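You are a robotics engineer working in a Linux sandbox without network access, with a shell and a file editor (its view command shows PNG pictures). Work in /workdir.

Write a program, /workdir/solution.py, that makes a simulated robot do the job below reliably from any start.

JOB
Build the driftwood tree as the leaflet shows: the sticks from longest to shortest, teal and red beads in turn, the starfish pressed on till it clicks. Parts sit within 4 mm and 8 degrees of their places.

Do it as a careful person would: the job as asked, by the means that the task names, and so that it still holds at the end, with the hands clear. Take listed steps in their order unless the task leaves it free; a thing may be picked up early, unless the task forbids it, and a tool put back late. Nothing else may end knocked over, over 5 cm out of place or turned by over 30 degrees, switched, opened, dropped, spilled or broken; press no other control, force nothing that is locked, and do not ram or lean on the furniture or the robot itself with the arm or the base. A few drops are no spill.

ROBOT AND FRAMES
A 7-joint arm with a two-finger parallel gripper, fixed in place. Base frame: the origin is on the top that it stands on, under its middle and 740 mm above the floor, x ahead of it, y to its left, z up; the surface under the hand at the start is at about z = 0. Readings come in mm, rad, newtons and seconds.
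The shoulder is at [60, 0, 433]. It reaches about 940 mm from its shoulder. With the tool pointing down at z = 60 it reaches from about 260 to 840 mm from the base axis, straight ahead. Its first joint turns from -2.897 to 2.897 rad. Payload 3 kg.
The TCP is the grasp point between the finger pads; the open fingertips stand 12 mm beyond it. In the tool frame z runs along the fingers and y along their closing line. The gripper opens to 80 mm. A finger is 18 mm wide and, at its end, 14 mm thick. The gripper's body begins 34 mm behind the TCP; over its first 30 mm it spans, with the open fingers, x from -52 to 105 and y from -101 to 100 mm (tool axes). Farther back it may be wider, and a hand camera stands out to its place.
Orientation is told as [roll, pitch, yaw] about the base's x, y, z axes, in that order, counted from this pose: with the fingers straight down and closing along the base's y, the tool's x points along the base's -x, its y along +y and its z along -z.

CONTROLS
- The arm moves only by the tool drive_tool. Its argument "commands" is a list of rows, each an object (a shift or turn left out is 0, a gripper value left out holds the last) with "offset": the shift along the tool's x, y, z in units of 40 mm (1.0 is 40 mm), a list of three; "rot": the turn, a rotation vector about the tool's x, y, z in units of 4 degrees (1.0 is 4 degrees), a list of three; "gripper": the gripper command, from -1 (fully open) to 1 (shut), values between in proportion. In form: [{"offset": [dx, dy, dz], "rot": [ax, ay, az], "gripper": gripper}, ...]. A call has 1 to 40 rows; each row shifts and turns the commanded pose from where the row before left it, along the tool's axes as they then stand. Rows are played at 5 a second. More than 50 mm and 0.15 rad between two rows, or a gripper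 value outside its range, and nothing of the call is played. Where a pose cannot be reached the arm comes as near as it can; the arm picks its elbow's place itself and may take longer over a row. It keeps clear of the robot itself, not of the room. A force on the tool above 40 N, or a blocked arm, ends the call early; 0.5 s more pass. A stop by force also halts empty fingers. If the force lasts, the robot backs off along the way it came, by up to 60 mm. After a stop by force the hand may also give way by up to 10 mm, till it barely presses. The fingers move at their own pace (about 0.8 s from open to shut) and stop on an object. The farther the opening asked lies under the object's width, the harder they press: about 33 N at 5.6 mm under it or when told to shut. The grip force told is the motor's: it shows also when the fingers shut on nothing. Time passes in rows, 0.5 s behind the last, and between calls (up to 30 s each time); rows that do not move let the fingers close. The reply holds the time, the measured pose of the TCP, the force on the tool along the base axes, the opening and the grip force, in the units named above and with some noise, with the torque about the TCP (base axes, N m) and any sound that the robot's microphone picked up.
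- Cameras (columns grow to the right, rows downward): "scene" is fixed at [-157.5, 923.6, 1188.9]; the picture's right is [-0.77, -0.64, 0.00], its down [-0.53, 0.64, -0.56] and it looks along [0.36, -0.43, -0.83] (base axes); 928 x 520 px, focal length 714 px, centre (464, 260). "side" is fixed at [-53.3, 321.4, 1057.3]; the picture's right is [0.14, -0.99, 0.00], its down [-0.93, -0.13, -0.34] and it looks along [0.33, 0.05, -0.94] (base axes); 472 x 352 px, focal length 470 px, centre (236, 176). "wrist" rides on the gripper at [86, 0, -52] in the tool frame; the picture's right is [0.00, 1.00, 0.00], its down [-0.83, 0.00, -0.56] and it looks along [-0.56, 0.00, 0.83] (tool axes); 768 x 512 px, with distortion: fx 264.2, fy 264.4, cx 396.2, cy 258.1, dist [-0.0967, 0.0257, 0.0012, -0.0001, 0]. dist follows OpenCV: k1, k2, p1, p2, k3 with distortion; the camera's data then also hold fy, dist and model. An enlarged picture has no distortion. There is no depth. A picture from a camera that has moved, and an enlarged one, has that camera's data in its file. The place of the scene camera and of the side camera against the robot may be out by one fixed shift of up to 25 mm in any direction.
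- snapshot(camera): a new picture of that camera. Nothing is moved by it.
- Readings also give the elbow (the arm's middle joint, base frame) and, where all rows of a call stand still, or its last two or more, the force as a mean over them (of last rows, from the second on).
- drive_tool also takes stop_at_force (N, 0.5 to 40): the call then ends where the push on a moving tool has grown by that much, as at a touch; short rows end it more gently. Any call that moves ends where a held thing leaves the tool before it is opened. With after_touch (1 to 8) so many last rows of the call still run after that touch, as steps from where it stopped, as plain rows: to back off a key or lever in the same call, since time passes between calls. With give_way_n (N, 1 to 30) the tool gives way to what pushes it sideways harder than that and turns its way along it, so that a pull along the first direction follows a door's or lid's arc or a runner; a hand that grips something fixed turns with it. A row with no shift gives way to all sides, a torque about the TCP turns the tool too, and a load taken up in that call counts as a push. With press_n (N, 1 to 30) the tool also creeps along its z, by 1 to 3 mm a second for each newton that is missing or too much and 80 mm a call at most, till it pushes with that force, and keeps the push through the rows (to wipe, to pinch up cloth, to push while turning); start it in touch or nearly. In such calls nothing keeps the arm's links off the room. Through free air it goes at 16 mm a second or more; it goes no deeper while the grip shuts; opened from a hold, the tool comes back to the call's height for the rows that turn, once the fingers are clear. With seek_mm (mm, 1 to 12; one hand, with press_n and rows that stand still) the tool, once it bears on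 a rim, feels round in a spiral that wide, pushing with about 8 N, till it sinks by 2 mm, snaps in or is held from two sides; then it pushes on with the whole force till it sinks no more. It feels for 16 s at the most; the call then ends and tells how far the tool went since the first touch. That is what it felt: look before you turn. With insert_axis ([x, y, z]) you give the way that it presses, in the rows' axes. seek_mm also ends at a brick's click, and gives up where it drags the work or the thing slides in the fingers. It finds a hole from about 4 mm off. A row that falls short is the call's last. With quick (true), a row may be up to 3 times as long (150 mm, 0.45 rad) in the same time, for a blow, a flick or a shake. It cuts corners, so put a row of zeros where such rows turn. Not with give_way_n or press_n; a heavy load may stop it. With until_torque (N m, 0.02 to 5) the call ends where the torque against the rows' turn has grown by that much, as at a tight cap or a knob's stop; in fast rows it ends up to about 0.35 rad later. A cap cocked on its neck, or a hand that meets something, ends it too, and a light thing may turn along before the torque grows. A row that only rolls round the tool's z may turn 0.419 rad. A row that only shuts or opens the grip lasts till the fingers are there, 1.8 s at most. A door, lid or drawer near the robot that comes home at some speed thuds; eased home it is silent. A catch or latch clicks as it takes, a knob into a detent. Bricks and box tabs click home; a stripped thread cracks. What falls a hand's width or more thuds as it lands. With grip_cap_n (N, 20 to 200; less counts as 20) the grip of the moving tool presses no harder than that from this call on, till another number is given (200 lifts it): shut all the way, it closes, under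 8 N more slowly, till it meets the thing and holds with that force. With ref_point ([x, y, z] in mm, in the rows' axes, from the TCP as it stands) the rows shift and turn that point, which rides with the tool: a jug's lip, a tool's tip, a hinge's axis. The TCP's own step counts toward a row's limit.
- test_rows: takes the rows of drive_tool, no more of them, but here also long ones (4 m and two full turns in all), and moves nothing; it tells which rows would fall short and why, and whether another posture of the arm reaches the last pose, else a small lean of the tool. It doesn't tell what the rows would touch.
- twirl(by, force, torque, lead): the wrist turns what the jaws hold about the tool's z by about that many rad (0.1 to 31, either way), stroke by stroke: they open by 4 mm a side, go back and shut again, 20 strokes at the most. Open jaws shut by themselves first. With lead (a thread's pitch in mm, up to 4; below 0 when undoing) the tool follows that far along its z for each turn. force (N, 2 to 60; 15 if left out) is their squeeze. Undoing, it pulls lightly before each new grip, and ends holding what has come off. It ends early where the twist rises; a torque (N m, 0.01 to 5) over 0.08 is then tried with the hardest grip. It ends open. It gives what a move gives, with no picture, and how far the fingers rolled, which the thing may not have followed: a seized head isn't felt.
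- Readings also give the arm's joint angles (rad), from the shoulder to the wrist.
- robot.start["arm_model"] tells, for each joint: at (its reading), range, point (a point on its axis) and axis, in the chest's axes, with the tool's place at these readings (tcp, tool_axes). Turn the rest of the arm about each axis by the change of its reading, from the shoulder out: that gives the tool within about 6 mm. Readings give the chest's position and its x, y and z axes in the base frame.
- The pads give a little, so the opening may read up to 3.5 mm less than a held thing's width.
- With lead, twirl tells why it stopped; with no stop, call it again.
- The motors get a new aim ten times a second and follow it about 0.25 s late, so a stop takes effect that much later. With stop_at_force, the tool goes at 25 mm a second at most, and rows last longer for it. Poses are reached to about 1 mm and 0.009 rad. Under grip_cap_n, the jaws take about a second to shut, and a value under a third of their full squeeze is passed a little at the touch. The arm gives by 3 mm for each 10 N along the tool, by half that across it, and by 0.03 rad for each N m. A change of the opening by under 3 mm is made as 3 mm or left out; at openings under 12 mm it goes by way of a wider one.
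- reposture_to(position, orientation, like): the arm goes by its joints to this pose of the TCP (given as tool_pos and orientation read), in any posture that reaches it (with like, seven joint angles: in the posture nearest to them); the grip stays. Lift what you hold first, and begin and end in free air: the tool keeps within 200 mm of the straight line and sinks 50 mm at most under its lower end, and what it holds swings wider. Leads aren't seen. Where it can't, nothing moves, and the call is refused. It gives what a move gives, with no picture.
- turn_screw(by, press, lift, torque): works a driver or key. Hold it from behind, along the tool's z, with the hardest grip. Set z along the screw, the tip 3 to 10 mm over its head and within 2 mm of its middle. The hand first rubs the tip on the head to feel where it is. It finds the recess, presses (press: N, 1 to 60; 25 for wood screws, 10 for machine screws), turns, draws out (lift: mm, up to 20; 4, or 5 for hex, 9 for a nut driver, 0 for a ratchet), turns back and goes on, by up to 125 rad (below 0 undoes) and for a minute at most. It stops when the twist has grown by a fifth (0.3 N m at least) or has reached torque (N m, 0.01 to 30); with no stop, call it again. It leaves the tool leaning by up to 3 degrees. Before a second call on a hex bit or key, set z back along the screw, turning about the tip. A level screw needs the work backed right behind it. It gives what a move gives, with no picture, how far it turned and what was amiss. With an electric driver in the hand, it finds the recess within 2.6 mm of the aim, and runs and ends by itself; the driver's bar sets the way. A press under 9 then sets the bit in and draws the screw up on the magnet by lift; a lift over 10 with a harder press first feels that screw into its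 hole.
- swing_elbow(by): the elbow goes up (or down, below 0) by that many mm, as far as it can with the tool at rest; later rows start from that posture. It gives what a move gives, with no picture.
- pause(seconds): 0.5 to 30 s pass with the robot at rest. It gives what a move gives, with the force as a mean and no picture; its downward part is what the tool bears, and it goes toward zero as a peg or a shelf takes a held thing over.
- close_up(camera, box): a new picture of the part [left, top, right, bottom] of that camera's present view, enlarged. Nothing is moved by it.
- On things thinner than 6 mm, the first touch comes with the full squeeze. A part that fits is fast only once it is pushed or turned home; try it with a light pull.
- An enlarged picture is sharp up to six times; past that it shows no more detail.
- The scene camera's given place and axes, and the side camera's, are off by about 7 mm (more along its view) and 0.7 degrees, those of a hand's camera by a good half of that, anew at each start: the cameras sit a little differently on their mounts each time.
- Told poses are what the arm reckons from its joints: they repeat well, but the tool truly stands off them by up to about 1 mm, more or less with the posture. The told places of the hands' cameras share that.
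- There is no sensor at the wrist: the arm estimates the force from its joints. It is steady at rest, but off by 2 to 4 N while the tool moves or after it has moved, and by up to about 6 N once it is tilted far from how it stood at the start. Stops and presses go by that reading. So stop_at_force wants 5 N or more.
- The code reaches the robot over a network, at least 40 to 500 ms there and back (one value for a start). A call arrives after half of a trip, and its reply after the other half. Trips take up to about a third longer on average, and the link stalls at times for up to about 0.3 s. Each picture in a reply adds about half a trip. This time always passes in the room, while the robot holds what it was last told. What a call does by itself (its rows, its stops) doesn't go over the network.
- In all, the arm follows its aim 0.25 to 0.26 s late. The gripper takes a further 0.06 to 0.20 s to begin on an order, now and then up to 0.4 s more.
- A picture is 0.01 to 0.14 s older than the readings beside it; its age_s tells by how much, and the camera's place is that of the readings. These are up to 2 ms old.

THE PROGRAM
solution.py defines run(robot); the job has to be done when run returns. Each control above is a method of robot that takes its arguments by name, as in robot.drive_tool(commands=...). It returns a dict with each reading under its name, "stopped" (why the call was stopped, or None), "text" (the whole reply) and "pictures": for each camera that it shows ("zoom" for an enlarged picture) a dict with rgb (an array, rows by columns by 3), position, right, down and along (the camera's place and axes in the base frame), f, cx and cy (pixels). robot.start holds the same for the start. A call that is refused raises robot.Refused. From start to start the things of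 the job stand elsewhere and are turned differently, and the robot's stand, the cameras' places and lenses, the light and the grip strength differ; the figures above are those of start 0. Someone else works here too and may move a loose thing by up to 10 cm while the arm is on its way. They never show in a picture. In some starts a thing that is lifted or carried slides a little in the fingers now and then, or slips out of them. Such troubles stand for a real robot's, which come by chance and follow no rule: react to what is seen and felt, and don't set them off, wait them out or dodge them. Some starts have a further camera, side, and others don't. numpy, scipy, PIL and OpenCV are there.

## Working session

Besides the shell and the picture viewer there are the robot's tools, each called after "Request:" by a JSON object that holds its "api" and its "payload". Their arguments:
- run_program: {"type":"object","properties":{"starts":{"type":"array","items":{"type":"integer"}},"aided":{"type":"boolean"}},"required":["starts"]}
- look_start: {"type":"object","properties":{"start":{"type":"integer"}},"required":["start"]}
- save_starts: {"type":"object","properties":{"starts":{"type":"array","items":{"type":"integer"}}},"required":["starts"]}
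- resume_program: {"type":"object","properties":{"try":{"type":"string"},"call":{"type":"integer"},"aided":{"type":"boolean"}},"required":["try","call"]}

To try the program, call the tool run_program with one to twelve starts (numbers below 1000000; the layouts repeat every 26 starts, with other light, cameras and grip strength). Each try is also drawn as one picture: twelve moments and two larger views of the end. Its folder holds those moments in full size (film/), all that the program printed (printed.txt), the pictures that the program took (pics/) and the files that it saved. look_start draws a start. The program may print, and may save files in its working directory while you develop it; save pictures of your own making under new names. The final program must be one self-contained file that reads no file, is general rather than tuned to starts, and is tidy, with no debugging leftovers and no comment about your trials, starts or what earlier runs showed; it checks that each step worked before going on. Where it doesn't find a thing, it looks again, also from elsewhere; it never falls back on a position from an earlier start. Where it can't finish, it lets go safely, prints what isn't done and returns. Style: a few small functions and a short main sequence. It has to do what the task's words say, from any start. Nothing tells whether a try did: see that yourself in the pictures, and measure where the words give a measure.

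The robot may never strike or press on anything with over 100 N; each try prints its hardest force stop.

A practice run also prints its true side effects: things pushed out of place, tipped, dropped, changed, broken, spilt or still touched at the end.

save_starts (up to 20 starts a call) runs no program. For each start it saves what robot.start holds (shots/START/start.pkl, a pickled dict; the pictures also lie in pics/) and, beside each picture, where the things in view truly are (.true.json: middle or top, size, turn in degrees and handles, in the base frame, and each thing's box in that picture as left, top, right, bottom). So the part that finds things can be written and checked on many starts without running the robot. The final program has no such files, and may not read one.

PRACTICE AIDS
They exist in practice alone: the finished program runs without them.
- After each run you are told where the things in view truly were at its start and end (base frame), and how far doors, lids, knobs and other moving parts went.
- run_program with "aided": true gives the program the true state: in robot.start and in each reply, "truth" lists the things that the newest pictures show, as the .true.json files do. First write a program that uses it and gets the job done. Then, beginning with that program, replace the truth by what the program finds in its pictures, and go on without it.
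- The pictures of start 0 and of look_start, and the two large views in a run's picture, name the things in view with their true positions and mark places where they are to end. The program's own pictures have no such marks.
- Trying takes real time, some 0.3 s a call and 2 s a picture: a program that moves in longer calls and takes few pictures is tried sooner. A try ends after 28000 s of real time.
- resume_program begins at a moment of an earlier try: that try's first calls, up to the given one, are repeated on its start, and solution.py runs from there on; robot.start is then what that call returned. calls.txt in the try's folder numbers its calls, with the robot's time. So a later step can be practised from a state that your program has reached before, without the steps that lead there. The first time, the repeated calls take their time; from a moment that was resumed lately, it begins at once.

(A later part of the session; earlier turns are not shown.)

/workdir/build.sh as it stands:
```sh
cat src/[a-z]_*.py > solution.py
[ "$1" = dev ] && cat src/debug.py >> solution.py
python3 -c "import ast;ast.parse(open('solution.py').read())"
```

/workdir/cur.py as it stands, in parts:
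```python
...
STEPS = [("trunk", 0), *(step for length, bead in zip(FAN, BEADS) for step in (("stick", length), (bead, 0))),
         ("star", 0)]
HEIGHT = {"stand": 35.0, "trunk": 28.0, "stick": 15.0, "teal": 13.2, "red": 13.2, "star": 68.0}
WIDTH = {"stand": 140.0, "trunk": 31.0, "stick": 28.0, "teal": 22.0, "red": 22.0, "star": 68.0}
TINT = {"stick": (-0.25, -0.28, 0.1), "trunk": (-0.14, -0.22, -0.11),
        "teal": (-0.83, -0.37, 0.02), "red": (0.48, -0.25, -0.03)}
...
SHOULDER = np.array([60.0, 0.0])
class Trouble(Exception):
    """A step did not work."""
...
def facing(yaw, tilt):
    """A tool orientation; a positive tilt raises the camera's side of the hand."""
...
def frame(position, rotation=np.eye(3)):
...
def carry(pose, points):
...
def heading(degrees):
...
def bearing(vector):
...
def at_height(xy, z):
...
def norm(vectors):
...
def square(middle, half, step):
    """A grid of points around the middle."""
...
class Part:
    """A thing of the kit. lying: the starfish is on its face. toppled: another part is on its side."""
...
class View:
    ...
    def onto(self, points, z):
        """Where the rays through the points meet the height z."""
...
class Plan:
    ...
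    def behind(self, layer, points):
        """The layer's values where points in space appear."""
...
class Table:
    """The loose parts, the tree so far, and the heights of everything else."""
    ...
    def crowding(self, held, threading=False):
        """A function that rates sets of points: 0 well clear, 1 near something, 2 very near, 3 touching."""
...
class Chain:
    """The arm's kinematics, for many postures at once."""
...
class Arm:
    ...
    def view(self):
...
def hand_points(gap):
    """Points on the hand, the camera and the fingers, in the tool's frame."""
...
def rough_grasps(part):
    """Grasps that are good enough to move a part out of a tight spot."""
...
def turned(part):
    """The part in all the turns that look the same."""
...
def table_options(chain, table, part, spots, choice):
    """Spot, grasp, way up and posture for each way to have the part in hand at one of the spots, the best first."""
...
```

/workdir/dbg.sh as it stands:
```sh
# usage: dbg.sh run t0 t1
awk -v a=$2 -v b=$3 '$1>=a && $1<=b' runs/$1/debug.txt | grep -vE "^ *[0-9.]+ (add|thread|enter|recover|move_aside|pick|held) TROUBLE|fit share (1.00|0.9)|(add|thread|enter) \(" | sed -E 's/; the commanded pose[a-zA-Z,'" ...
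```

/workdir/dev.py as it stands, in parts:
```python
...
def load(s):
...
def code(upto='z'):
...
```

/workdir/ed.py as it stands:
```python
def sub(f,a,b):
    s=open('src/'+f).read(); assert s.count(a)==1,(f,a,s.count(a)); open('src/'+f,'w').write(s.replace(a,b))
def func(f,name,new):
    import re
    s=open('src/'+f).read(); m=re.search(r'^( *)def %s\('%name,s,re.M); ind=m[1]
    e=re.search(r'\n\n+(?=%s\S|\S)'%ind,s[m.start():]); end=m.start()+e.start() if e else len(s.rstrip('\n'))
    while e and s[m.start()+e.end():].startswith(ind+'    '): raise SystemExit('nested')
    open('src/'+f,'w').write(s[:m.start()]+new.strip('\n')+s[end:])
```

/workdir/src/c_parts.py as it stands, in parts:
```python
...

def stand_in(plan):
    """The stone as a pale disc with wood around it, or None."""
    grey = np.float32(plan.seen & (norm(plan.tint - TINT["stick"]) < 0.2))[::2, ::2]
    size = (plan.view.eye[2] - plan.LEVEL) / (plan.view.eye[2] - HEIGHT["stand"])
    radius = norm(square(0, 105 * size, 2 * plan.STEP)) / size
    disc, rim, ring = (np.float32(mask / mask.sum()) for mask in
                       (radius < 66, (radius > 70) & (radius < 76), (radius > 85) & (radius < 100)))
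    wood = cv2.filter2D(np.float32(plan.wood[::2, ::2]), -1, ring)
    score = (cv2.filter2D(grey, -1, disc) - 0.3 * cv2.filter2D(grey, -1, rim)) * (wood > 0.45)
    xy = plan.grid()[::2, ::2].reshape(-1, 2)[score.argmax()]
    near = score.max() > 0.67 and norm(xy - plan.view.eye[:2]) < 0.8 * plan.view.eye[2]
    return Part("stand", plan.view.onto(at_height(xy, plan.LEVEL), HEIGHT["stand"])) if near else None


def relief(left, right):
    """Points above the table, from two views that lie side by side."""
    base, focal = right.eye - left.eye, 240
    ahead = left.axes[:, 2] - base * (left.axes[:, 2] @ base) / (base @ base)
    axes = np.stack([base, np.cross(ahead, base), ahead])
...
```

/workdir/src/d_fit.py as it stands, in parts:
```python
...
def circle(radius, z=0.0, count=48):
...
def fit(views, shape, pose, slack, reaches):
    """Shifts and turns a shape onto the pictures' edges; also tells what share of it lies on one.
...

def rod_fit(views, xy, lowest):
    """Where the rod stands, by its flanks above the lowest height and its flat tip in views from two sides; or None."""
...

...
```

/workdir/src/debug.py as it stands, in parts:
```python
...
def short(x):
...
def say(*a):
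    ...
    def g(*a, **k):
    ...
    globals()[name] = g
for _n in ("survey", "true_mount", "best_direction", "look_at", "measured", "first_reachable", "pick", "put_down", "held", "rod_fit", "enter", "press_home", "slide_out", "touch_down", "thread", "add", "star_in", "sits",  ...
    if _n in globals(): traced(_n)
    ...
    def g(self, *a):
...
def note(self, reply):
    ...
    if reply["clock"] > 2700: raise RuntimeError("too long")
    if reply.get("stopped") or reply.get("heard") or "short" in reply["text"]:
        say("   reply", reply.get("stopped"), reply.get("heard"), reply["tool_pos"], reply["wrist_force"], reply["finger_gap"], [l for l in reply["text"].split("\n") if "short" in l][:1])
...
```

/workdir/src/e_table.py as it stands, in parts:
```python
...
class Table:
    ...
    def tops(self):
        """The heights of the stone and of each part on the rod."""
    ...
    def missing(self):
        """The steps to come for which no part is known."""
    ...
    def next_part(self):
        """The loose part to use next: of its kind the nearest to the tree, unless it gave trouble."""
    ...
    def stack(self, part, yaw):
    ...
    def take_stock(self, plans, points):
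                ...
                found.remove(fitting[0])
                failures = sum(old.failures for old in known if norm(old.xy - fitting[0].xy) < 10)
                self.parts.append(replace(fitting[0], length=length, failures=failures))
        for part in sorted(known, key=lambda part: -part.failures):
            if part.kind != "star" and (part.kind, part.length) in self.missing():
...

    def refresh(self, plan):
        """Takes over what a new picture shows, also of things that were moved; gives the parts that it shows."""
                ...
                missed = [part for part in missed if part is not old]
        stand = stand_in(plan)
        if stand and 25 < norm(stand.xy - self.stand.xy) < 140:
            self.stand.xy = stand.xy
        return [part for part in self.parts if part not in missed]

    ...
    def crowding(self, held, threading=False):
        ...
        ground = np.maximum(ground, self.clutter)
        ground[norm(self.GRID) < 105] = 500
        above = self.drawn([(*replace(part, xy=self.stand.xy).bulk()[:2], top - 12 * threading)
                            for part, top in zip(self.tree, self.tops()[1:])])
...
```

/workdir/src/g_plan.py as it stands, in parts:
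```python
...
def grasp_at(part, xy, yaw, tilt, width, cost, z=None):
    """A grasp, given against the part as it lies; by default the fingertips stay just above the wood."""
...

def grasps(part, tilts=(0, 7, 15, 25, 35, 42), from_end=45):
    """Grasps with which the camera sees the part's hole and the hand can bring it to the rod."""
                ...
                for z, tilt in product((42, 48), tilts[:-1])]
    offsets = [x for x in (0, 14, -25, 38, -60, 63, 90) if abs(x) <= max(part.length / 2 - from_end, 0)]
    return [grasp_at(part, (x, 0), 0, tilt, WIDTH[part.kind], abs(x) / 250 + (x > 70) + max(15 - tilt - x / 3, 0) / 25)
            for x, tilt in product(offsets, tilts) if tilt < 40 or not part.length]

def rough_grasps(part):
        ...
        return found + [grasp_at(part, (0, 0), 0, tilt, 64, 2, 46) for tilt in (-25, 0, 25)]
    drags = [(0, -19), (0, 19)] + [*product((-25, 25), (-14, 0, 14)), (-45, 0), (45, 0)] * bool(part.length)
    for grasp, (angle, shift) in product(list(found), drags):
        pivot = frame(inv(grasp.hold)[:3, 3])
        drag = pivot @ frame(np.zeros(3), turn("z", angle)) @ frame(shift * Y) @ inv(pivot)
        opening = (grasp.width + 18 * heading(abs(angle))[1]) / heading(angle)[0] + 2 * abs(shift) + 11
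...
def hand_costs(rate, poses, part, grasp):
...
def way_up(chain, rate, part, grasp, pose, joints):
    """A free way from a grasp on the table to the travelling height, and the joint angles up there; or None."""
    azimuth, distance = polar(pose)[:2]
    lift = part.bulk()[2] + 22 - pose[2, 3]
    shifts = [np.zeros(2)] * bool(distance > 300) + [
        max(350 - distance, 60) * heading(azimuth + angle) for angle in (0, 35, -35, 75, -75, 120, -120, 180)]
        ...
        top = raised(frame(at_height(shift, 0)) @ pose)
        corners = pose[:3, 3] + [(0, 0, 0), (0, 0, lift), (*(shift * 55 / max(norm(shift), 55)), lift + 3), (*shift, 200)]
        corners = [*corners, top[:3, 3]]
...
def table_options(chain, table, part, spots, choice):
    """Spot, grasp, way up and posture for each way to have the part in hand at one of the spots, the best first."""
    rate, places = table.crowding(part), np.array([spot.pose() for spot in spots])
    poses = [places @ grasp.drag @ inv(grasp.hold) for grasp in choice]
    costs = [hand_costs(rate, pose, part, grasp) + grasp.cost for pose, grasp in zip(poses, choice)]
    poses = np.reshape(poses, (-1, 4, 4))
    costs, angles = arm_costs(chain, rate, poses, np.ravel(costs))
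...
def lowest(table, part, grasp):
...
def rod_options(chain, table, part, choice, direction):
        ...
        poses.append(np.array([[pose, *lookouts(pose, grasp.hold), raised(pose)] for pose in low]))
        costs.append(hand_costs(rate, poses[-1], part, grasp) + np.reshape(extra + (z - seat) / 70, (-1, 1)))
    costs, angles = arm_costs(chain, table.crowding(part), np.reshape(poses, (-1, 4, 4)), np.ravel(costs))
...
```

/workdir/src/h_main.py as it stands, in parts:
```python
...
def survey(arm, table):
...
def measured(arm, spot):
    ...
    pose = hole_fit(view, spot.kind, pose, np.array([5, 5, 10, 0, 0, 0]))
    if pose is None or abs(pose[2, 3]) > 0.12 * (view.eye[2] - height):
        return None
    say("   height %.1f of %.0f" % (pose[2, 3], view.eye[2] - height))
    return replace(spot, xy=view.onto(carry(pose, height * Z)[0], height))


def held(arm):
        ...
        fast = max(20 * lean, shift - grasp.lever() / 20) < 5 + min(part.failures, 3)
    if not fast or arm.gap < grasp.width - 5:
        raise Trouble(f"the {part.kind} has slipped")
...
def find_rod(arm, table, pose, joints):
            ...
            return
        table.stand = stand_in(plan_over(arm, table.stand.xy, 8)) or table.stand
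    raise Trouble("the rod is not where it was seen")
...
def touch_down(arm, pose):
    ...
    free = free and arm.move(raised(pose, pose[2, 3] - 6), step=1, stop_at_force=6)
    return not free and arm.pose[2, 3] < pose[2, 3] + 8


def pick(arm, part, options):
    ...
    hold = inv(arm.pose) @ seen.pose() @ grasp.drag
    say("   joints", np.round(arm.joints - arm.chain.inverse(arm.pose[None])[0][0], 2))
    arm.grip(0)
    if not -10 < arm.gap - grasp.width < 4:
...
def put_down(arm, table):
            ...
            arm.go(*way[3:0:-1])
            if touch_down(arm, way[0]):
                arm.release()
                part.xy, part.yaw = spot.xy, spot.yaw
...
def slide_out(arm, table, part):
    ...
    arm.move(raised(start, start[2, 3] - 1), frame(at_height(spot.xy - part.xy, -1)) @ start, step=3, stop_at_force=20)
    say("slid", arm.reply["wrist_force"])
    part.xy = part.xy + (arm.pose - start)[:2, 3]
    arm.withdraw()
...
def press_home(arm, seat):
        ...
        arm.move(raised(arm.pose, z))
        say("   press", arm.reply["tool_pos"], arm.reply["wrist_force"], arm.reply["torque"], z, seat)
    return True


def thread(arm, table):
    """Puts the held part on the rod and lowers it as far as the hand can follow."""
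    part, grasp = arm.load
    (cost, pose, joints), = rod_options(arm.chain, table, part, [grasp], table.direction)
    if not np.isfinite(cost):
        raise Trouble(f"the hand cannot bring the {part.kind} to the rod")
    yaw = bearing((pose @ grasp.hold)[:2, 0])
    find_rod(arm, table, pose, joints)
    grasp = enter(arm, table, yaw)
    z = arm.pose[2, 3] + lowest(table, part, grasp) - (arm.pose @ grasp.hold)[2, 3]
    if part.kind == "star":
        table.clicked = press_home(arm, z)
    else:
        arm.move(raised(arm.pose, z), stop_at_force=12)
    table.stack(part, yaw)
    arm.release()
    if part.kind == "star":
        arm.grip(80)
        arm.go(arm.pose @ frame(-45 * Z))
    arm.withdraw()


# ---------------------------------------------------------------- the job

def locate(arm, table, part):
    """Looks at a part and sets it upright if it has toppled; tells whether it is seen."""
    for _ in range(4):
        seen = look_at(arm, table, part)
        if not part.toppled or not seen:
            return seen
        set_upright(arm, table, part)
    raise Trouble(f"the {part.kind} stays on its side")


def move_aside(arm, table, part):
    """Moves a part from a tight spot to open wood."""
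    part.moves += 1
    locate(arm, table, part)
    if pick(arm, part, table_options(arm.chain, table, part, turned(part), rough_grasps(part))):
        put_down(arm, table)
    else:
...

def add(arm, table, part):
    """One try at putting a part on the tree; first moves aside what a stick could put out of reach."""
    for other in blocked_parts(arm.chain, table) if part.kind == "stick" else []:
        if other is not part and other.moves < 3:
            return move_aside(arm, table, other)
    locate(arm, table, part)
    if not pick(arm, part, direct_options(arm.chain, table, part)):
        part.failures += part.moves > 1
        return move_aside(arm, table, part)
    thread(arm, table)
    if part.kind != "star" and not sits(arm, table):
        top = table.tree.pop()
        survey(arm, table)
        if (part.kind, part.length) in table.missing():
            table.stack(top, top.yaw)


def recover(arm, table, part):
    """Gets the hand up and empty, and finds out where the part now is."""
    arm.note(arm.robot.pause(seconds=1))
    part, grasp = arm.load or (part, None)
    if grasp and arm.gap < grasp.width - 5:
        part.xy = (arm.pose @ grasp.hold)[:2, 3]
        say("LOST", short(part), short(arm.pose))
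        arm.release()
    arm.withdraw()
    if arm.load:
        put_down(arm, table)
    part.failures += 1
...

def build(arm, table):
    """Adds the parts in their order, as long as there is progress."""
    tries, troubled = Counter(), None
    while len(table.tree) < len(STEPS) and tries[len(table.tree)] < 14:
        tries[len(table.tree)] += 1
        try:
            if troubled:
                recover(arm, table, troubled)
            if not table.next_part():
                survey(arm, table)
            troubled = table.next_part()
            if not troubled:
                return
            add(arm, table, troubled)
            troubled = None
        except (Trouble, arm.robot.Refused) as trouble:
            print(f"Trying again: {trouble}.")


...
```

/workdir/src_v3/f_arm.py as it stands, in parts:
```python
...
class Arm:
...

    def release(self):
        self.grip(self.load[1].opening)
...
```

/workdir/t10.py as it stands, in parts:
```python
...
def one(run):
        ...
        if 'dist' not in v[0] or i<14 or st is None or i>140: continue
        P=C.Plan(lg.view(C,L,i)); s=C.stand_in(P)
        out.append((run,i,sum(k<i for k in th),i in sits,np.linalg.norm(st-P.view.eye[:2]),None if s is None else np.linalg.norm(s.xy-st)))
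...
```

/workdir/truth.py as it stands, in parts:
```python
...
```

```bash
cd /workdir; grep -H "pick TROUBLE" runs/01[3-9]*/debug.txt runs/02*/debug.txt | cut -c1-120 | head -40; python3 - <<'E'
from ed import *
func('c_parts.py','stand_in','')
s=open('src/c_parts.py').read().replace('\n\n\n\n\n','\n\n\n'); open('src/c_parts.py','w').write(s)
sub('d_fit.py','def rod_fit(','''def stand_in(plan):
    """The stone as a pale disc with a round edge and wood around it, or None."""
    grey = np.float32(plan.seen & (norm(plan.tint - TINT["stick"]) < 0.2))[::2, ::2]
    eye, grid, found = plan.view.eye, plan.grid()[::2, ::2], []
    size = (eye[2] - plan.LEVEL) / (eye[2] - HEIGHT["stand"])
    radius = norm(square(0, 105 * size, 2 * plan.STEP)) / size
    disc, rim, ring = (np.float32(mask / mask.sum()) for mask in
                       (radius < 66, (radius > 70) & (radius < 76), (radius > 85) & (radius < 100)))
    wood = cv2.filter2D(np.float32(plan.wood[::2, ::2]), -1, ring)
    score = cv2.filter2D(grey, -1, disc - rim / 2) * (wood > 0.4) * (norm(grid - eye[:2]) < 0.8 * eye[2])
    for spot in grid[(score == ndimage.maximum_filter(score, 21)) & (score > 0.5)]:
        pose = frame(at_height(plan.view.onto(at_height(spot, plan.LEVEL), HEIGHT["stand"]), 0))
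        found.append(fit([plan.view], lambda eye: circle(69, 34, 72), pose, np.array([8, 8, 0, 0, 0, 0]), (8, 5, 3)))
    pose, share = max(found, key=lambda pair: pair[1], default=(None, 0))
    return Part("stand", pose[:2, 3]) if share > 0.33 else None


def rod_fit(''')
sub('e_table.py','''        stand = stand_in(plan)
        if stand and 25 < norm(stand.xy - self.stand.xy) < 140:
            self.stand.xy = stand.xy
''','''        if plan.behind(plan.wood, at_height(self.stand.xy + 55 * heading(np.arange(0, 360, 5)), 35)).mean() > 0.12:
            self.follow_stand(plan)
''')
sub('e_table.py','''    def refresh(self''','''    def follow_stand(self, plan):
        stand = stand_in(plan)
        if stand and norm(stand.xy - self.stand.xy) < 140:
            self.stand = stand

    def refresh(self''')
sub('h_main.py','table.stand = stand_in(plan_over(arm, table.stand.xy, 8)) or table.stand','table.follow_stand(plan_over(arm, table.stand.xy, 8))')
E
python3 t10.py | tail -22; cat t4.py | head -30
```

```text
runs/013_start0/debug.txt:  139.4 pick TROUBLE the fingers met something above the stick
runs/013_start0/debug.txt:  301.1 pick TROUBLE the arm was stopped: stopped in row 16: the held thing left the tool; the
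runs/013_start0/debug.txt:  448.6 pick TROUBLE the arm was stopped: stopped in row 4: the held thing left the tool; the 
runs/013_start2/debug.txt:  148.1 pick TROUBLE the fingers did not close on the stick
runs/013_start2/debug.txt:  543.3 pick TROUBLE the fingers did not close on the stick
runs/013_start3/debug.txt:  801.6 pick TROUBLE the fingers did not close on the stick
runs/013_start3/debug.txt:  834.0 pick TROUBLE the fingers did not close on the stick
runs/013_start3/debug.txt:  998.0 pick TROUBLE the fingers did not close on the stick
runs/013_start3/debug.txt: 1032.4 pick TROUBLE the fingers did not close on the stick
runs/013_start5/debug.txt:  367.7 pick TROUBLE the fingers met something above the teal
runs/013_start5/debug.txt:  579.1 pick TROUBLE the fingers did not close on the stick
runs/013_start5/debug.txt:  780.8 pick TROUBLE the stick is not where it was seen
runs/013_start6/debug.txt:  499.4 pick TROUBLE the arm was stopped: stopped in row 7: the held thing left the tool; the 
runs/013_start6/debug.txt:  659.4 pick TROUBLE the fingers did not close on the stick
runs/013_start6/debug.txt:  692.3 pick TROUBLE the fingers did not close on the stick
runs/013_start6/debug.txt:  931.4 pick TROUBLE the fingers did not close on the stick
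runs/013_start6/debug.txt:  964.2 pick TROUBLE the fingers did not close on the stick
runs/015_start5/debug.txt:  149.4 pick TROUBLE the arm was stopped: stopped in row 4: the held thing left the tool; the 
runs/015_start5/debug.txt:  672.1 pick TROUBLE the arm was stopped: stopped in row 16: the held thing left the tool; the
runs/015_start5/debug.txt: 1049.4 pick TROUBLE the arm was stopped: stopped in row 8: the held thing left the tool; the 
runs/016_start8/debug.txt:  216.3 pick TROUBLE the teal is not where it was seen
runs/020_start1/debug.txt:  134.4 pick TROUBLE the trunk is not where it was seen
runs/020_start1/debug.txt:  232.4 pick TROUBLE the arm was stopped: stopped in row 5: the held thing left the tool; the 
runs/020_start1/debug.txt:  723.6 pick TROUBLE the arm was stopped: stopped in row 11: the held thing left the tool; the
runs/020_start1/debug.txt:  752.2 pick TROUBLE the arm was stopped: stopped in row 6: the held thing left the tool; the 
runs/020_start1/debug.txt: 1063.8 pick TROUBLE the arm was stopped: stopped in row 14: the held thing left the tool; the
runs/020_start13/debug.txt:  268.8 pick TROUBLE the fingers met something above the star
runs/020_start13/debug.txt:  308.1 pick TROUBLE the fingers met something above the star
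runs/020_start13/debug.txt:  348.5 pick TROUBLE the fingers met something above the star
runs/020_start13/debug.txt:  519.6 pick TROUBLE the fingers met something above the star
runs/020_start13/debug.txt:  559.0 pick TROUBLE the fingers met something above the star
runs/020_start13/debug.txt:  599.3 pick TROUBLE the fingers met something above the star
runs/020_start13/debug.txt:  772.3 pick TROUBLE the fingers met something above the star
runs/020_start13/debug.txt:  813.5 pick TROUBLE the fingers met something above the star
runs/020_start13/debug.txt:  854.8 pick TROUBLE the fingers met something above the star
runs/020_start13/debug.txt: 1026.9 pick TROUBLE the fingers met something above the star
runs/020_start13/debug.txt: 1063.8 pick TROUBLE the fingers met something above the star
runs/020_start13/debug.txt: 1103.4 pick TROUBLE the fingers met something above the star
runs/020_start13/debug.txt: 1276.3 pick TROUBLE the fingers met something above the star
runs/020_start17/debug.txt:  739.5 pick TROUBLE the fingers met something above the star
393
sits 0 1 8 found 8 [1. 1. 1.]
other 0 1 97 found 88 [1. 2. 3.]
sits 2 5 28 found 28 [1. 2. 3.]
other 2 5 26 found 16 [ 2.  8. 15.]
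sits 6 9 28 found 27 [1. 2. 2.]
other 6 9 24 found 17 [ 2. 10. 10.]
sits 10 16 33 found 32 [1. 3. 4.]
other 10 16 30 found 19 [ 2.  9. 16.]
('020_start25', 100, 11, False) 297 16
('020_start6', 52, 1, False) 354 19
import dev,lg,numpy as np,time,pickle,cv2
C=dev.code()
L=lg.log('013_start0'); P,S,cl=L['tables'][-1]
for n in (7,1):
    T=C.Table(); T.parts=[C.Part(**p) for p in P]; T.stand=C.Part(**S); T.stand.xy=np.array([309.5,330.3]); T.clutter=np.float32(cl); T.direction=60
    part=T.parts[0]
    for k,l in C.STEPS[:n]: T.stack(C.Part(k,T.stand.xy,0,l),60+C.FAN.get(l,0))
    corners = np.stack(T.cells(np.array([p['xy'] for p in L['tables'][0][0]]))[::-1], 1); cv2.fillConvexPoly(T.proven, cv2.convexHull(np.int32(corners)), 1)
    ch=C.Chain(L['start'])
    rate=T.crowding(part); print('part', rate(C.carry(part.pose()[None],C.part_points(part))), np.round(T.clutter[T.cells(np.array([[x,416] for x in range(456,490,4)]))]))
    t=time.time(); o=next(C.slide_options(ch,T,part),None); print(o and (o[0],C.polar(o[2][0]),o[2][0][:3,3],o[1].cost),time.time()-t)
```

```bash
cd /workdir; grep -h "limit at 40" runs/*/debug.txt | sed -E 's/\(the readings.*measured one//' | cut -c1-170 | head -20; grep -n "31[89]\.\|32[01]\." runs/020_start9/calls.txt | cut -c1-200; cat src/x_reach.txt; cat src/x_resume.txt
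```

```text
 1030.9    reply stopped in row 1: the force on the tool passed its limit at 40 N  None [299.7, 297.2, 285.1] [-4.4, -0.9, 1.0] 36.5 []
  370.9    reply stopped in row 7: the force on the tool passed its limit at 40 N  None [419.0, -204.8, 27.5] [-1.2, -0.9, 0.9] 0.0 []
  399.1    reply stopped in row 4: the force on the tool passed its limit at 40 N  None [347.1, 76.7, 25.3] [0.1, -0.6, -0.2] 0.0 []
  371.3    reply stopped in row 11: the force on the tool passed its limit at 40 N  None [411.1, -202.2, 27.5] [-0.5, -1.0, -0.7] 0.0 []
  402.6    reply stopped in row 4: the force on the tool passed its limit at 40 N  None [344.3, 71.5, 25.3] [0.6, 0.4, -2.7] 0.0 []
  401.5    reply stopped in row 6: the force on the tool passed its limit at 40 N  None [173.1, 182.7, 43.7] [-0.3, 0.7, -0.4] 0.0 []
 1193.6    reply stopped in row 1: the force on the tool passed its limit at 40 N  None [345.4, 189.0, 17.2] [1.0, 1.0, 0.0] 20.6 []
  320.6    reply stopped in row 1: the force on the tool passed its limit at 40 N  None [391.4, -53.9, 17.3] [1.1, -2.6, 2.9] 19.9 []
150:150 318.0 s drive_tool
151:151 319.5 s drive_tool
152:152 320.6 s drive_tool

def _run(robot):
    import re
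    arm = Arm(robot)
    for yaw, tilts in ((0, (45, 52, 56, 62)), (180, (-28, -33, -36))):
        for y in (-14, -90, 130):
            top = frame([400, y, 365], facing(yaw, tilts[0])); arm.travel(top)
            for tilt in tilts:
                out = []
                for z in (17, 27, 40, 70):
                    R = facing(yaw, tilt)
                    t = robot.test_rows(commands=arm.rows([frame([330, y, 200], R), frame([260, y, z], R), frame([130, y, z], R)], 2000, 90))["text"]
                    m = re.search(r"\(row (\d+): (.*?); short by ([\d.]+)", t)
                    out.append(m and (m[1], m[2][-12:], 130 + float(m[3])))
                say(yaw, y, tilt, out)

def _run(robot):
    L = pickle.load(open("/workdir/runs/016_start2/log.pkl", "rb"))
    class R:
        start = {**L["start"], **robot.snapshot(camera="wrist")}
        def __getattr__(self, n): return getattr(robot, n)
    R.start["arm_model"] = L["start"]["arm_model"]
    arm, table = Arm(R()), Table()
    arm.mount = L["views"][-1][2]
    parts, stand, cl = L["tables"][0]
    table.parts, table.stand, table.clutter = [Part(**p) for p in parts], Part(**stand), np.float32(cl)
    table.proven[:] = 1
    for p in table.parts:
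        if p.kind == "trunk": p.xy, p.failures = np.array([170., 500]), 1; a = p
        if p.kind == "red" and norm(p.xy - (124, 440)) < 20: p.failures = 1; b = p
        if p.length == 138 or p.length and norm(p.xy - (393, -54)) < 20: print(short(p))
        if p.length and norm(p.xy - (393, -54)) < 20: p.failures = 1; c = p
    for p in [min(table.parts, key=lambda p: norm(p.xy - xy)) for xy in ((397, -221), (341, 69), (320, 405))] + [table.parts[-1]]:
        try:
            locate(arm, table, p); slide_out(arm, table, p); say("SLID", short(p), arm.reply["text"][-300:]); arm.grip(80); say("LOCATE", locate(arm, table, p), short(p))
        except Trouble as e:
            say("T", e); arm.withdraw()
```

```bash
cd /workdir; grep -h -A6 -E "first_reachable \(\) -> \(<(teal|red|trunk|stick).* -(8|17|25|33)\.\]>\)" runs/020*/debug.txt | grep -E "first_reachable|measured|height" | sed -E 's/\[[0-9.]+s, view/[v/' | cut -c1-190 | head -30; python3 - <<'E'
import dev,numpy as np
C=dev.code(); T=C.Table(); T.stand=C.Part('stand',np.array([600.,400])); T.clutter=np.zeros(T.PLATE.shape,np.float32)
rate=T.crowding(None)
for yaw,tilts in ((0,(45,52,56)),(180,(-28,-33,-36))):
    for t in tilts:
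        print(yaw,t,[min((x for x in range(140,220) if rate(C.carry(C.frame([x,-14,z],C.facing(yaw,t))[None],C.hand_points(35)))[0]<3),default=None) for z in (17,19,27,40,70)])
E
```

```text
  206.6 first_reachable () -> (<stick78 [  95.9 -157.4] 143>, <grasp at [-0.   0.  16.8] rv [  0. -33.   0.] w 28.0>, (<pose [  83.6 -164.1   16.8] [200. -33.]>)) [v 21]
  212.2    height -0.1 of 16
  212.2 measured (<stick78 [  95.9 -157.4] 143>) -> <stick78 [  94.2 -153. ] 143> [v 22]
  246.3 first_reachable () -> (<stick78 [194.2 -78.8] -176>, <grasp at [ 0.   0.  16.5] rv [  0. -25.   0.] w 28.0>, (<pose [194.2 -78.8  16.5] [214. -25.]>)) [v 23]
  251.3    height 0.6 of 31
  251.3 measured (<stick78 [194.2 -78.8] -176>) -> <stick78 [192.7 -78.7] -176> [v 24]
  276.7 first_reachable () -> (<stick78 [ 72. 504.] 269>, <grasp at [ 0.2  0.  16.7] rv [  0.1 -25.   -0. ] w 26.4>, (<pose [ 72.  503.8  16.7] [180. -25.]>)) [v 24]
0 45 [142, 142, 142, 149, 166]
0 52 [140, 140, 140, 148, 166]
0 56 [140, 140, 140, 147, 166]
180 -28 [176, 176, 176, 176, 165]
180 -33 [170, 170, 170, 170, 166]
180 -36 [167, 167, 167, 167, 166]
```

```bash
cd /workdir; python3 - <<'E'
import re,glob,numpy as np
D={}
for f in glob.glob('runs/020*/debug.txt'):
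    for m in re.finditer(r'height (\S+) of (\S+)\n.*measured \(<([a-z]+)',open(f).read()): D.setdefault(m[3],[]).append((float(m[1]),float(m[2])))
for k,v in D.items():
    v=np.array(v); print(k,len(v),np.round(np.percentile(v[:,0],[0,5,50,95,100]),1),np.round(np.percentile(v[:,1],[0,50,100])))
E
```

```text
trunk 10 [-1.  -0.9  0.4  1.5  1.7] [ 74. 115. 119.]
stick 58 [-0.9 -0.8  0.3  2.1  2.3] [ 16. 113. 117.]
teal 31 [0.6 0.8 1.7 3.  3.2] [ 95. 118. 122.]
red 25 [0.4 0.9 1.5 2.6 2.6] [ 94. 116. 121.]
```

```bash
cd /workdir; cp -r src src_v4; python3 - <<'E'
from ed import *
# grasps: far ones that let the hand follow a stick to its seat
sub('g_plan.py','from_end=45):','from_end=34):')
sub('g_plan.py','(0, 14, -25, 38, -60, 63, 90)','(0, 14, -25, 38, 50, -60, 63, 90)')
sub('g_plan.py','if tilt < 40 or not part.length]','if tilt < 40 or part.length / 2 - x < 55]')
sub('g_plan.py','''    drags = [(0, -19), (0, 19)] + [*product((-25, 25), (-14, 0, 14)), (-45, 0), (45, 0)] * bool(part.length)
    for grasp, (angle, shift) in product(list(found), drags):''','''    drags = [(0, -19), (0, 19)] + [*product((-25, 25), (-14, 0, 14)), (-45, 0), (45, 0)] * bool(part.length)
    if not part.length:
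        found += [grasp_at(part, (x, 0), 0, tilt, WIDTH[part.kind], 1) for x, tilt in ((-4, -33), (4, 51), (5, 54))]
    for grasp, (angle, shift) in product(list(found), drags):''')
sub('g_plan.py','''    azimuth, distance = polar(pose)[:2]
    lift = part.bulk()[2] + 22 - pose[2, 3]
''','''    azimuth, distance, _, tilt, _ = polar(pose)
    lift, back = part.bulk()[2] + 22 - pose[2, 3], -14 * (tilt > 48) * pose[:2, 2]
''')
sub('g_plan.py','[(0, 0, 0), (0, 0, lift), ','[(0, 0, 0), (*back, lift), ')
sub('g_plan.py','''    costs = [hand_costs(rate, pose, part, grasp) + grasp.cost for pose, grasp in zip(poses, choice)]
''','''    whims = np.random.default_rng(part.failures).random(len(choice)) * np.clip(part.failures - 1, 0, 3)
    costs = [hand_costs(rate, pose, part, grasp) + grasp.cost + whim for pose, grasp, whim in zip(poses, choice, whims)]
''')
sub('g_plan.py','''    """Spot, grasp, way up and posture for each way to have the part in hand at one of the spots, the best first."""''','''    """Spot, grasp, way up and posture for each way to have the part in hand at one of the spots, the best first.

    The order is shuffled a little for a part that has given trouble more than once.
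    """''')
sub('g_plan.py','extra + (z - seat) / 70,','extra + (z - seat) / (30 if part.length else 70),')
sub('e_table.py','''        ground[norm(self.GRID) < 105] = 500
''','''        ground[(norm(self.GRID) < 105) | (norm(self.GRID - SHOULDER) < 76)] = 500
''')
sub('e_table.py','''                failures = sum(old.failures for old in known if norm(old.xy - fitting[0].xy) < 10)
                self.parts.append(replace(fitting[0], length=length, failures=failures))
''','''                old = next((old for old in known if norm(old.xy - fitting[0].xy) < 15), fitting[0])
                self.parts.append(replace(fitting[0], length=length, failures=old.failures, moves=old.moves))
''')
sub('h_main.py','''    if pose is None or abs(pose[2, 3]) > 0.12 * (view.eye[2] - height):
        return None
    say("   height %.1f of %.0f" % (pose[2, 3], view.eye[2] - height))
    return replace(spot, xy=view.onto(carry(pose, height * Z)[0], height))
''','''    if pose is None or abs(pose[2, 3]) > 2 + 0.1 * (view.eye[2] - height):
        return None
    steep = view.eye[2] > height + 60
    return replace(spot, xy=view.onto(carry(pose, height * Z)[0], height) if steep else pose[:2, 3])
''')
sub('h_main.py','pose[2, 3] + 8\n','pose[2, 3] + 14\n')
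sub('h_main.py','if touch_down(arm, way[0]):\n                arm.release()','if touch_down(arm, way[0]) or last:\n                arm.release()')
sub('h_main.py','''    say("   joints", np.round(arm.joints - arm.chain.inverse(arm.pose[None])[0][0], 2))
''','')
sub('h_main.py','''    say("slid", arm.reply["wrist_force"])
''','')
sub('h_main.py','''        say("   press", arm.reply["tool_pos"], arm.reply["wrist_force"], arm.reply["torque"], z, seat)
''','')
sub('h_main.py','''        say("LOST", short(part), short(arm.pose))
''','')
sub('f_arm.py','''    def release(self):''','''    def lost_load(self):
        return self.gap < self.load[1].width - 5

    def release(self):''')
sub('h_main.py','if not fast or arm.gap < grasp.width - 5:','if not fast or arm.lost_load():')
sub('h_main.py','if grasp and arm.gap < grasp.width - 5:','if grasp and arm.lost_load():')
func('h_main.py','thread','''
def thread(arm, table):
    """Puts the held part on the rod and lowers it as far as the hand can follow; gives the way that is left."""
    part, grasp = arm.load
    (cost, pose, joints), = rod_options(arm.chain, table, part, [grasp], table.direction)
    if not np.isfinite(cost):
        raise Trouble(f"the hand cannot bring the {part.kind} to the rod")
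    yaw = bearing((pose @ grasp.hold)[:2, 0])
    find_rod(arm, table, pose, joints)
    try:
        grasp = enter(arm, table, yaw)
        z = arm.pose[2, 3] + lowest(table, part, grasp) - (arm.pose @ grasp.hold)[2, 3]
        if part.kind == "star":
            table.clicked = press_home(arm, z)
        else:
            arm.move(raised(arm.pose, z), stop_at_force=12)
    except Trouble:
        if not arm.lost_load():
            raise
    left = np.inf if arm.lost_load() else (arm.pose @ grasp.hold)[2, 3] - table.tops()[-1]
    table.stack(part, yaw)
    arm.release()
    if part.kind == "star":
        arm.grip(80)
        arm.go(arm.pose @ frame(-45 * Z))
    arm.withdraw()
    return left


def straighten(arm, table):
    """Closes the fingers on the newest stick, which turns it back if it has swung while it slid down the rod."""
    stick, below = table.tree[-1], copy(table)
    below.tree = table.tree[:-1]
    choice = [replace(grasp, opening=70) for grasp in grasps(stick, (-20, 0, 15, 25, 35, 42), 20)
              if lowest(below, stick, grasp) < below.tops()[-1] + 1]
    options = rod_options(arm.chain, below, stick, choice, table.direction) if choice else []
    cost, pose, joints = min(options, key=lambda option: option[0], default=(np.inf, None, None))
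    if np.isfinite(cost):
        arm.travel(raised(pose), joints)
        arm.grip(70)
        if arm.move(pose, stop_at_force=7):
            arm.grip(0)
            arm.grip(45)
        arm.withdraw()
''')
func('h_main.py','add','''
def add(arm, table, part):
    """One try at putting a part on the tree. If it is not seen there, it is looked for on the table."""
    locate(arm, table, part)
    if not pick(arm, part, direct_options(arm.chain, table, part)):
        part.failures += part.moves > 1
        return move_aside(arm, table, part)
    fall = thread(arm, table)
    if not (table.clicked if part.kind == "star" else sits(arm, table)):
        top = table.tree.pop()
        table.parts.append(replace(top, xy=table.stand.xy, failures=part.failures + 1))
        if survey(arm, table) or (part.kind, part.length) not in table.missing():
            return
        table.stack(top, top.yaw)
    if part.kind == "stick" and fall > 8:
        straighten(arm, table)


def next_job(arm, table):
    """What to do next, and with which part: before a stick goes on, what it could put out of reach is moved aside."""
    if not table.next_part():
        survey(arm, table)
    part = table.next_part()
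    for other in blocked_parts(arm.chain, table) if part and part.kind == "stick" else []:
        if other is not part and other.moves < 3:
            return move_aside, other
    return add, part
''')
func('h_main.py','build','''
def build(arm, table):
    """Adds the parts in their order, as long as there is progress."""
    effort, part = Counter(), None
    while (step := len(table.tree)) < len(STEPS) and effort[step] < 50:
        try:
            effort[step] += 1
            if part:
                recover(arm, table, part)
            job, part = next_job(arm, table)
            if not part:
                return
            effort[step] += 3 * (job is add)
            job(arm, table, part)
            part = None
        except (Trouble, arm.robot.Refused) as trouble:
            print(f"Trying again: {trouble}.")
''')
sub('debug.py','"set_upright"):','"set_upright", "straighten"):')
sub('debug.py','''    if reply.get("stopped") or reply''','''    if len(traceback.extract_stack()) and any(f.name == "press_home" for f in traceback.extract_stack()): say("   press", reply["tool_pos"], reply["wrist_force"])
    if reply.get("stopped") or reply''')
E
sed -i 's/if len(traceback.extract_stack()) and any/if any/' src/debug.py
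python3 - <<'E'
import dev,numpy as np
C=dev.code(); T=C.Table(); T.stand=C.Part('stand',np.array([600.,400])); T.clutter=np.zeros(T.PLATE.shape,np.float32)
rate=T.crowding(None)
for yaw,tilts in ((0,(45,52,56)),(180,(-28,-33,-36))):
    for t in tilts:
        print(yaw,t,[min((x for x in range(140,220) if rate(C.carry(C.frame([x,-14,z],C.facing(yaw,t))[None],C.hand_points(35)))[0]<3),default=None) for z in (17,19,27,40,70)])
E
```

```text
0 45 [171, 171, 171, 171, 171]
0 52 [159, 159, 159, 159, 166]
0 56 [152, 152, 152, 152, 166]
180 -28 [176, 176, 176, 176, 165]
180 -33 [170, 170, 170, 170, 166]
180 -36 [167, 167, 167, 167, 166]
```

```bash
cd /workdir; python3 - <<'E'
from ed import *
sub('e_table.py','''        ground[(norm(self.GRID) < 105) | (norm(self.GRID - SHOULDER) < 76)] = 500
''','''        ground[norm(self.GRID - SHOULDER) < 90] = 230
        ground[norm(self.GRID) < 105] = 500
''')
E
cat > t11.py <<'E'
import dev,lg,numpy as np,time,itertools
C=dev.code()
L=lg.log('020_start17'); P,S,cl=L['tables'][0]; ch=C.Chain(L['start'])
T=C.Table(); T.parts=[C.Part(**p) for p in P]; T.stand=C.Part(**S); T.clutter=np.float32(cl); T.proven[:]=1
part=min(T.parts,key=lambda p:C.norm(p.xy-(167,-14))); print(part)
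for x in (163,165,167,170,175):
    part.xy=np.array([x,-14.]); t=time.time()
    print(x,[(np.round(w[0][:3,3]).tolist(),np.round(C.polar(w[0])[2:4]).tolist(),g.opening) for s,g,w,j in itertools.islice(C.table_options(ch,T,part,C.turned(part),C.rough_grasps(part)),5)],round(time.time()-t,1))
E
python3 t11.py
```

```text
Part(kind='teal', xy=array([167.52993833, -14.51437282]), yaw=np.float64(0.0), length=0, lying=False, toppled=False, failures=0, moves=0)
163 [([168.0, -33.0, 16.0], [17.0, 54.0], np.float64(71.0)), ([173.0, 3.0, 16.0], [-17.0, 54.0], np.float64(71.0))] 0.4
165 [([170.0, -15.0, 16.0], [-7.0, 54.0], 35.0), ([175.0, 3.0, 16.0], [-17.0, 54.0], np.float64(71.0)), ([165.0, -34.0, 16.0], [3.0, 54.0], np.float64(71.0)), ([170.0, 5.0, 16.0], [-3.0, 54.0], np.float64(71.0))] 0.5
167 [([172.0, -15.0, 16.0], [-7.0, 54.0], 35.0), ([177.0, 3.0, 16.0], [-17.0, 54.0], np.float64(71.0)), ([172.0, 5.0, 16.0], [-3.0, 54.0], np.float64(71.0)), ([167.0, -34.0, 16.0], [2.0, 54.0], np.float64(71.0)), ([171.0, -14.0, 17.0], [187.0, -33.0], 35.0)] 0.5
170 [([175.0, -15.0, 16.0], [-7.0, 54.0], 35.0), ([174.0, -14.0, 17.0], [187.0, -33.0], 35.0), ([180.0, 3.0, 16.0], [-16.0, 54.0], np.float64(71.0)), ([170.0, -34.0, 16.0], [2.0, 54.0], np.float64(71.0)), ([174.0, 5.0, 17.0], [177.0, -33.0], np.float64(71.0))] 0.5
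175 [([180.0, -15.0, 16.0], [-8.0, 54.0], 35.0), ([179.0, -14.0, 17.0], [187.0, -33.0], 35.0), ([179.0, -15.0, 16.0], [-8.0, 51.0], 35.0), ([175.0, -14.0, 17.0], [187.0, -33.0], 35.0), ([179.0, -15.0, 17.0], [172.0, -33.0], 35.0)] 0.5
```

```bash
cd /workdir; sh build.sh dev; python3 -m pyflakes solution.py 2>&1 | head
```

```text
python3.13: No module named pyflakes
```

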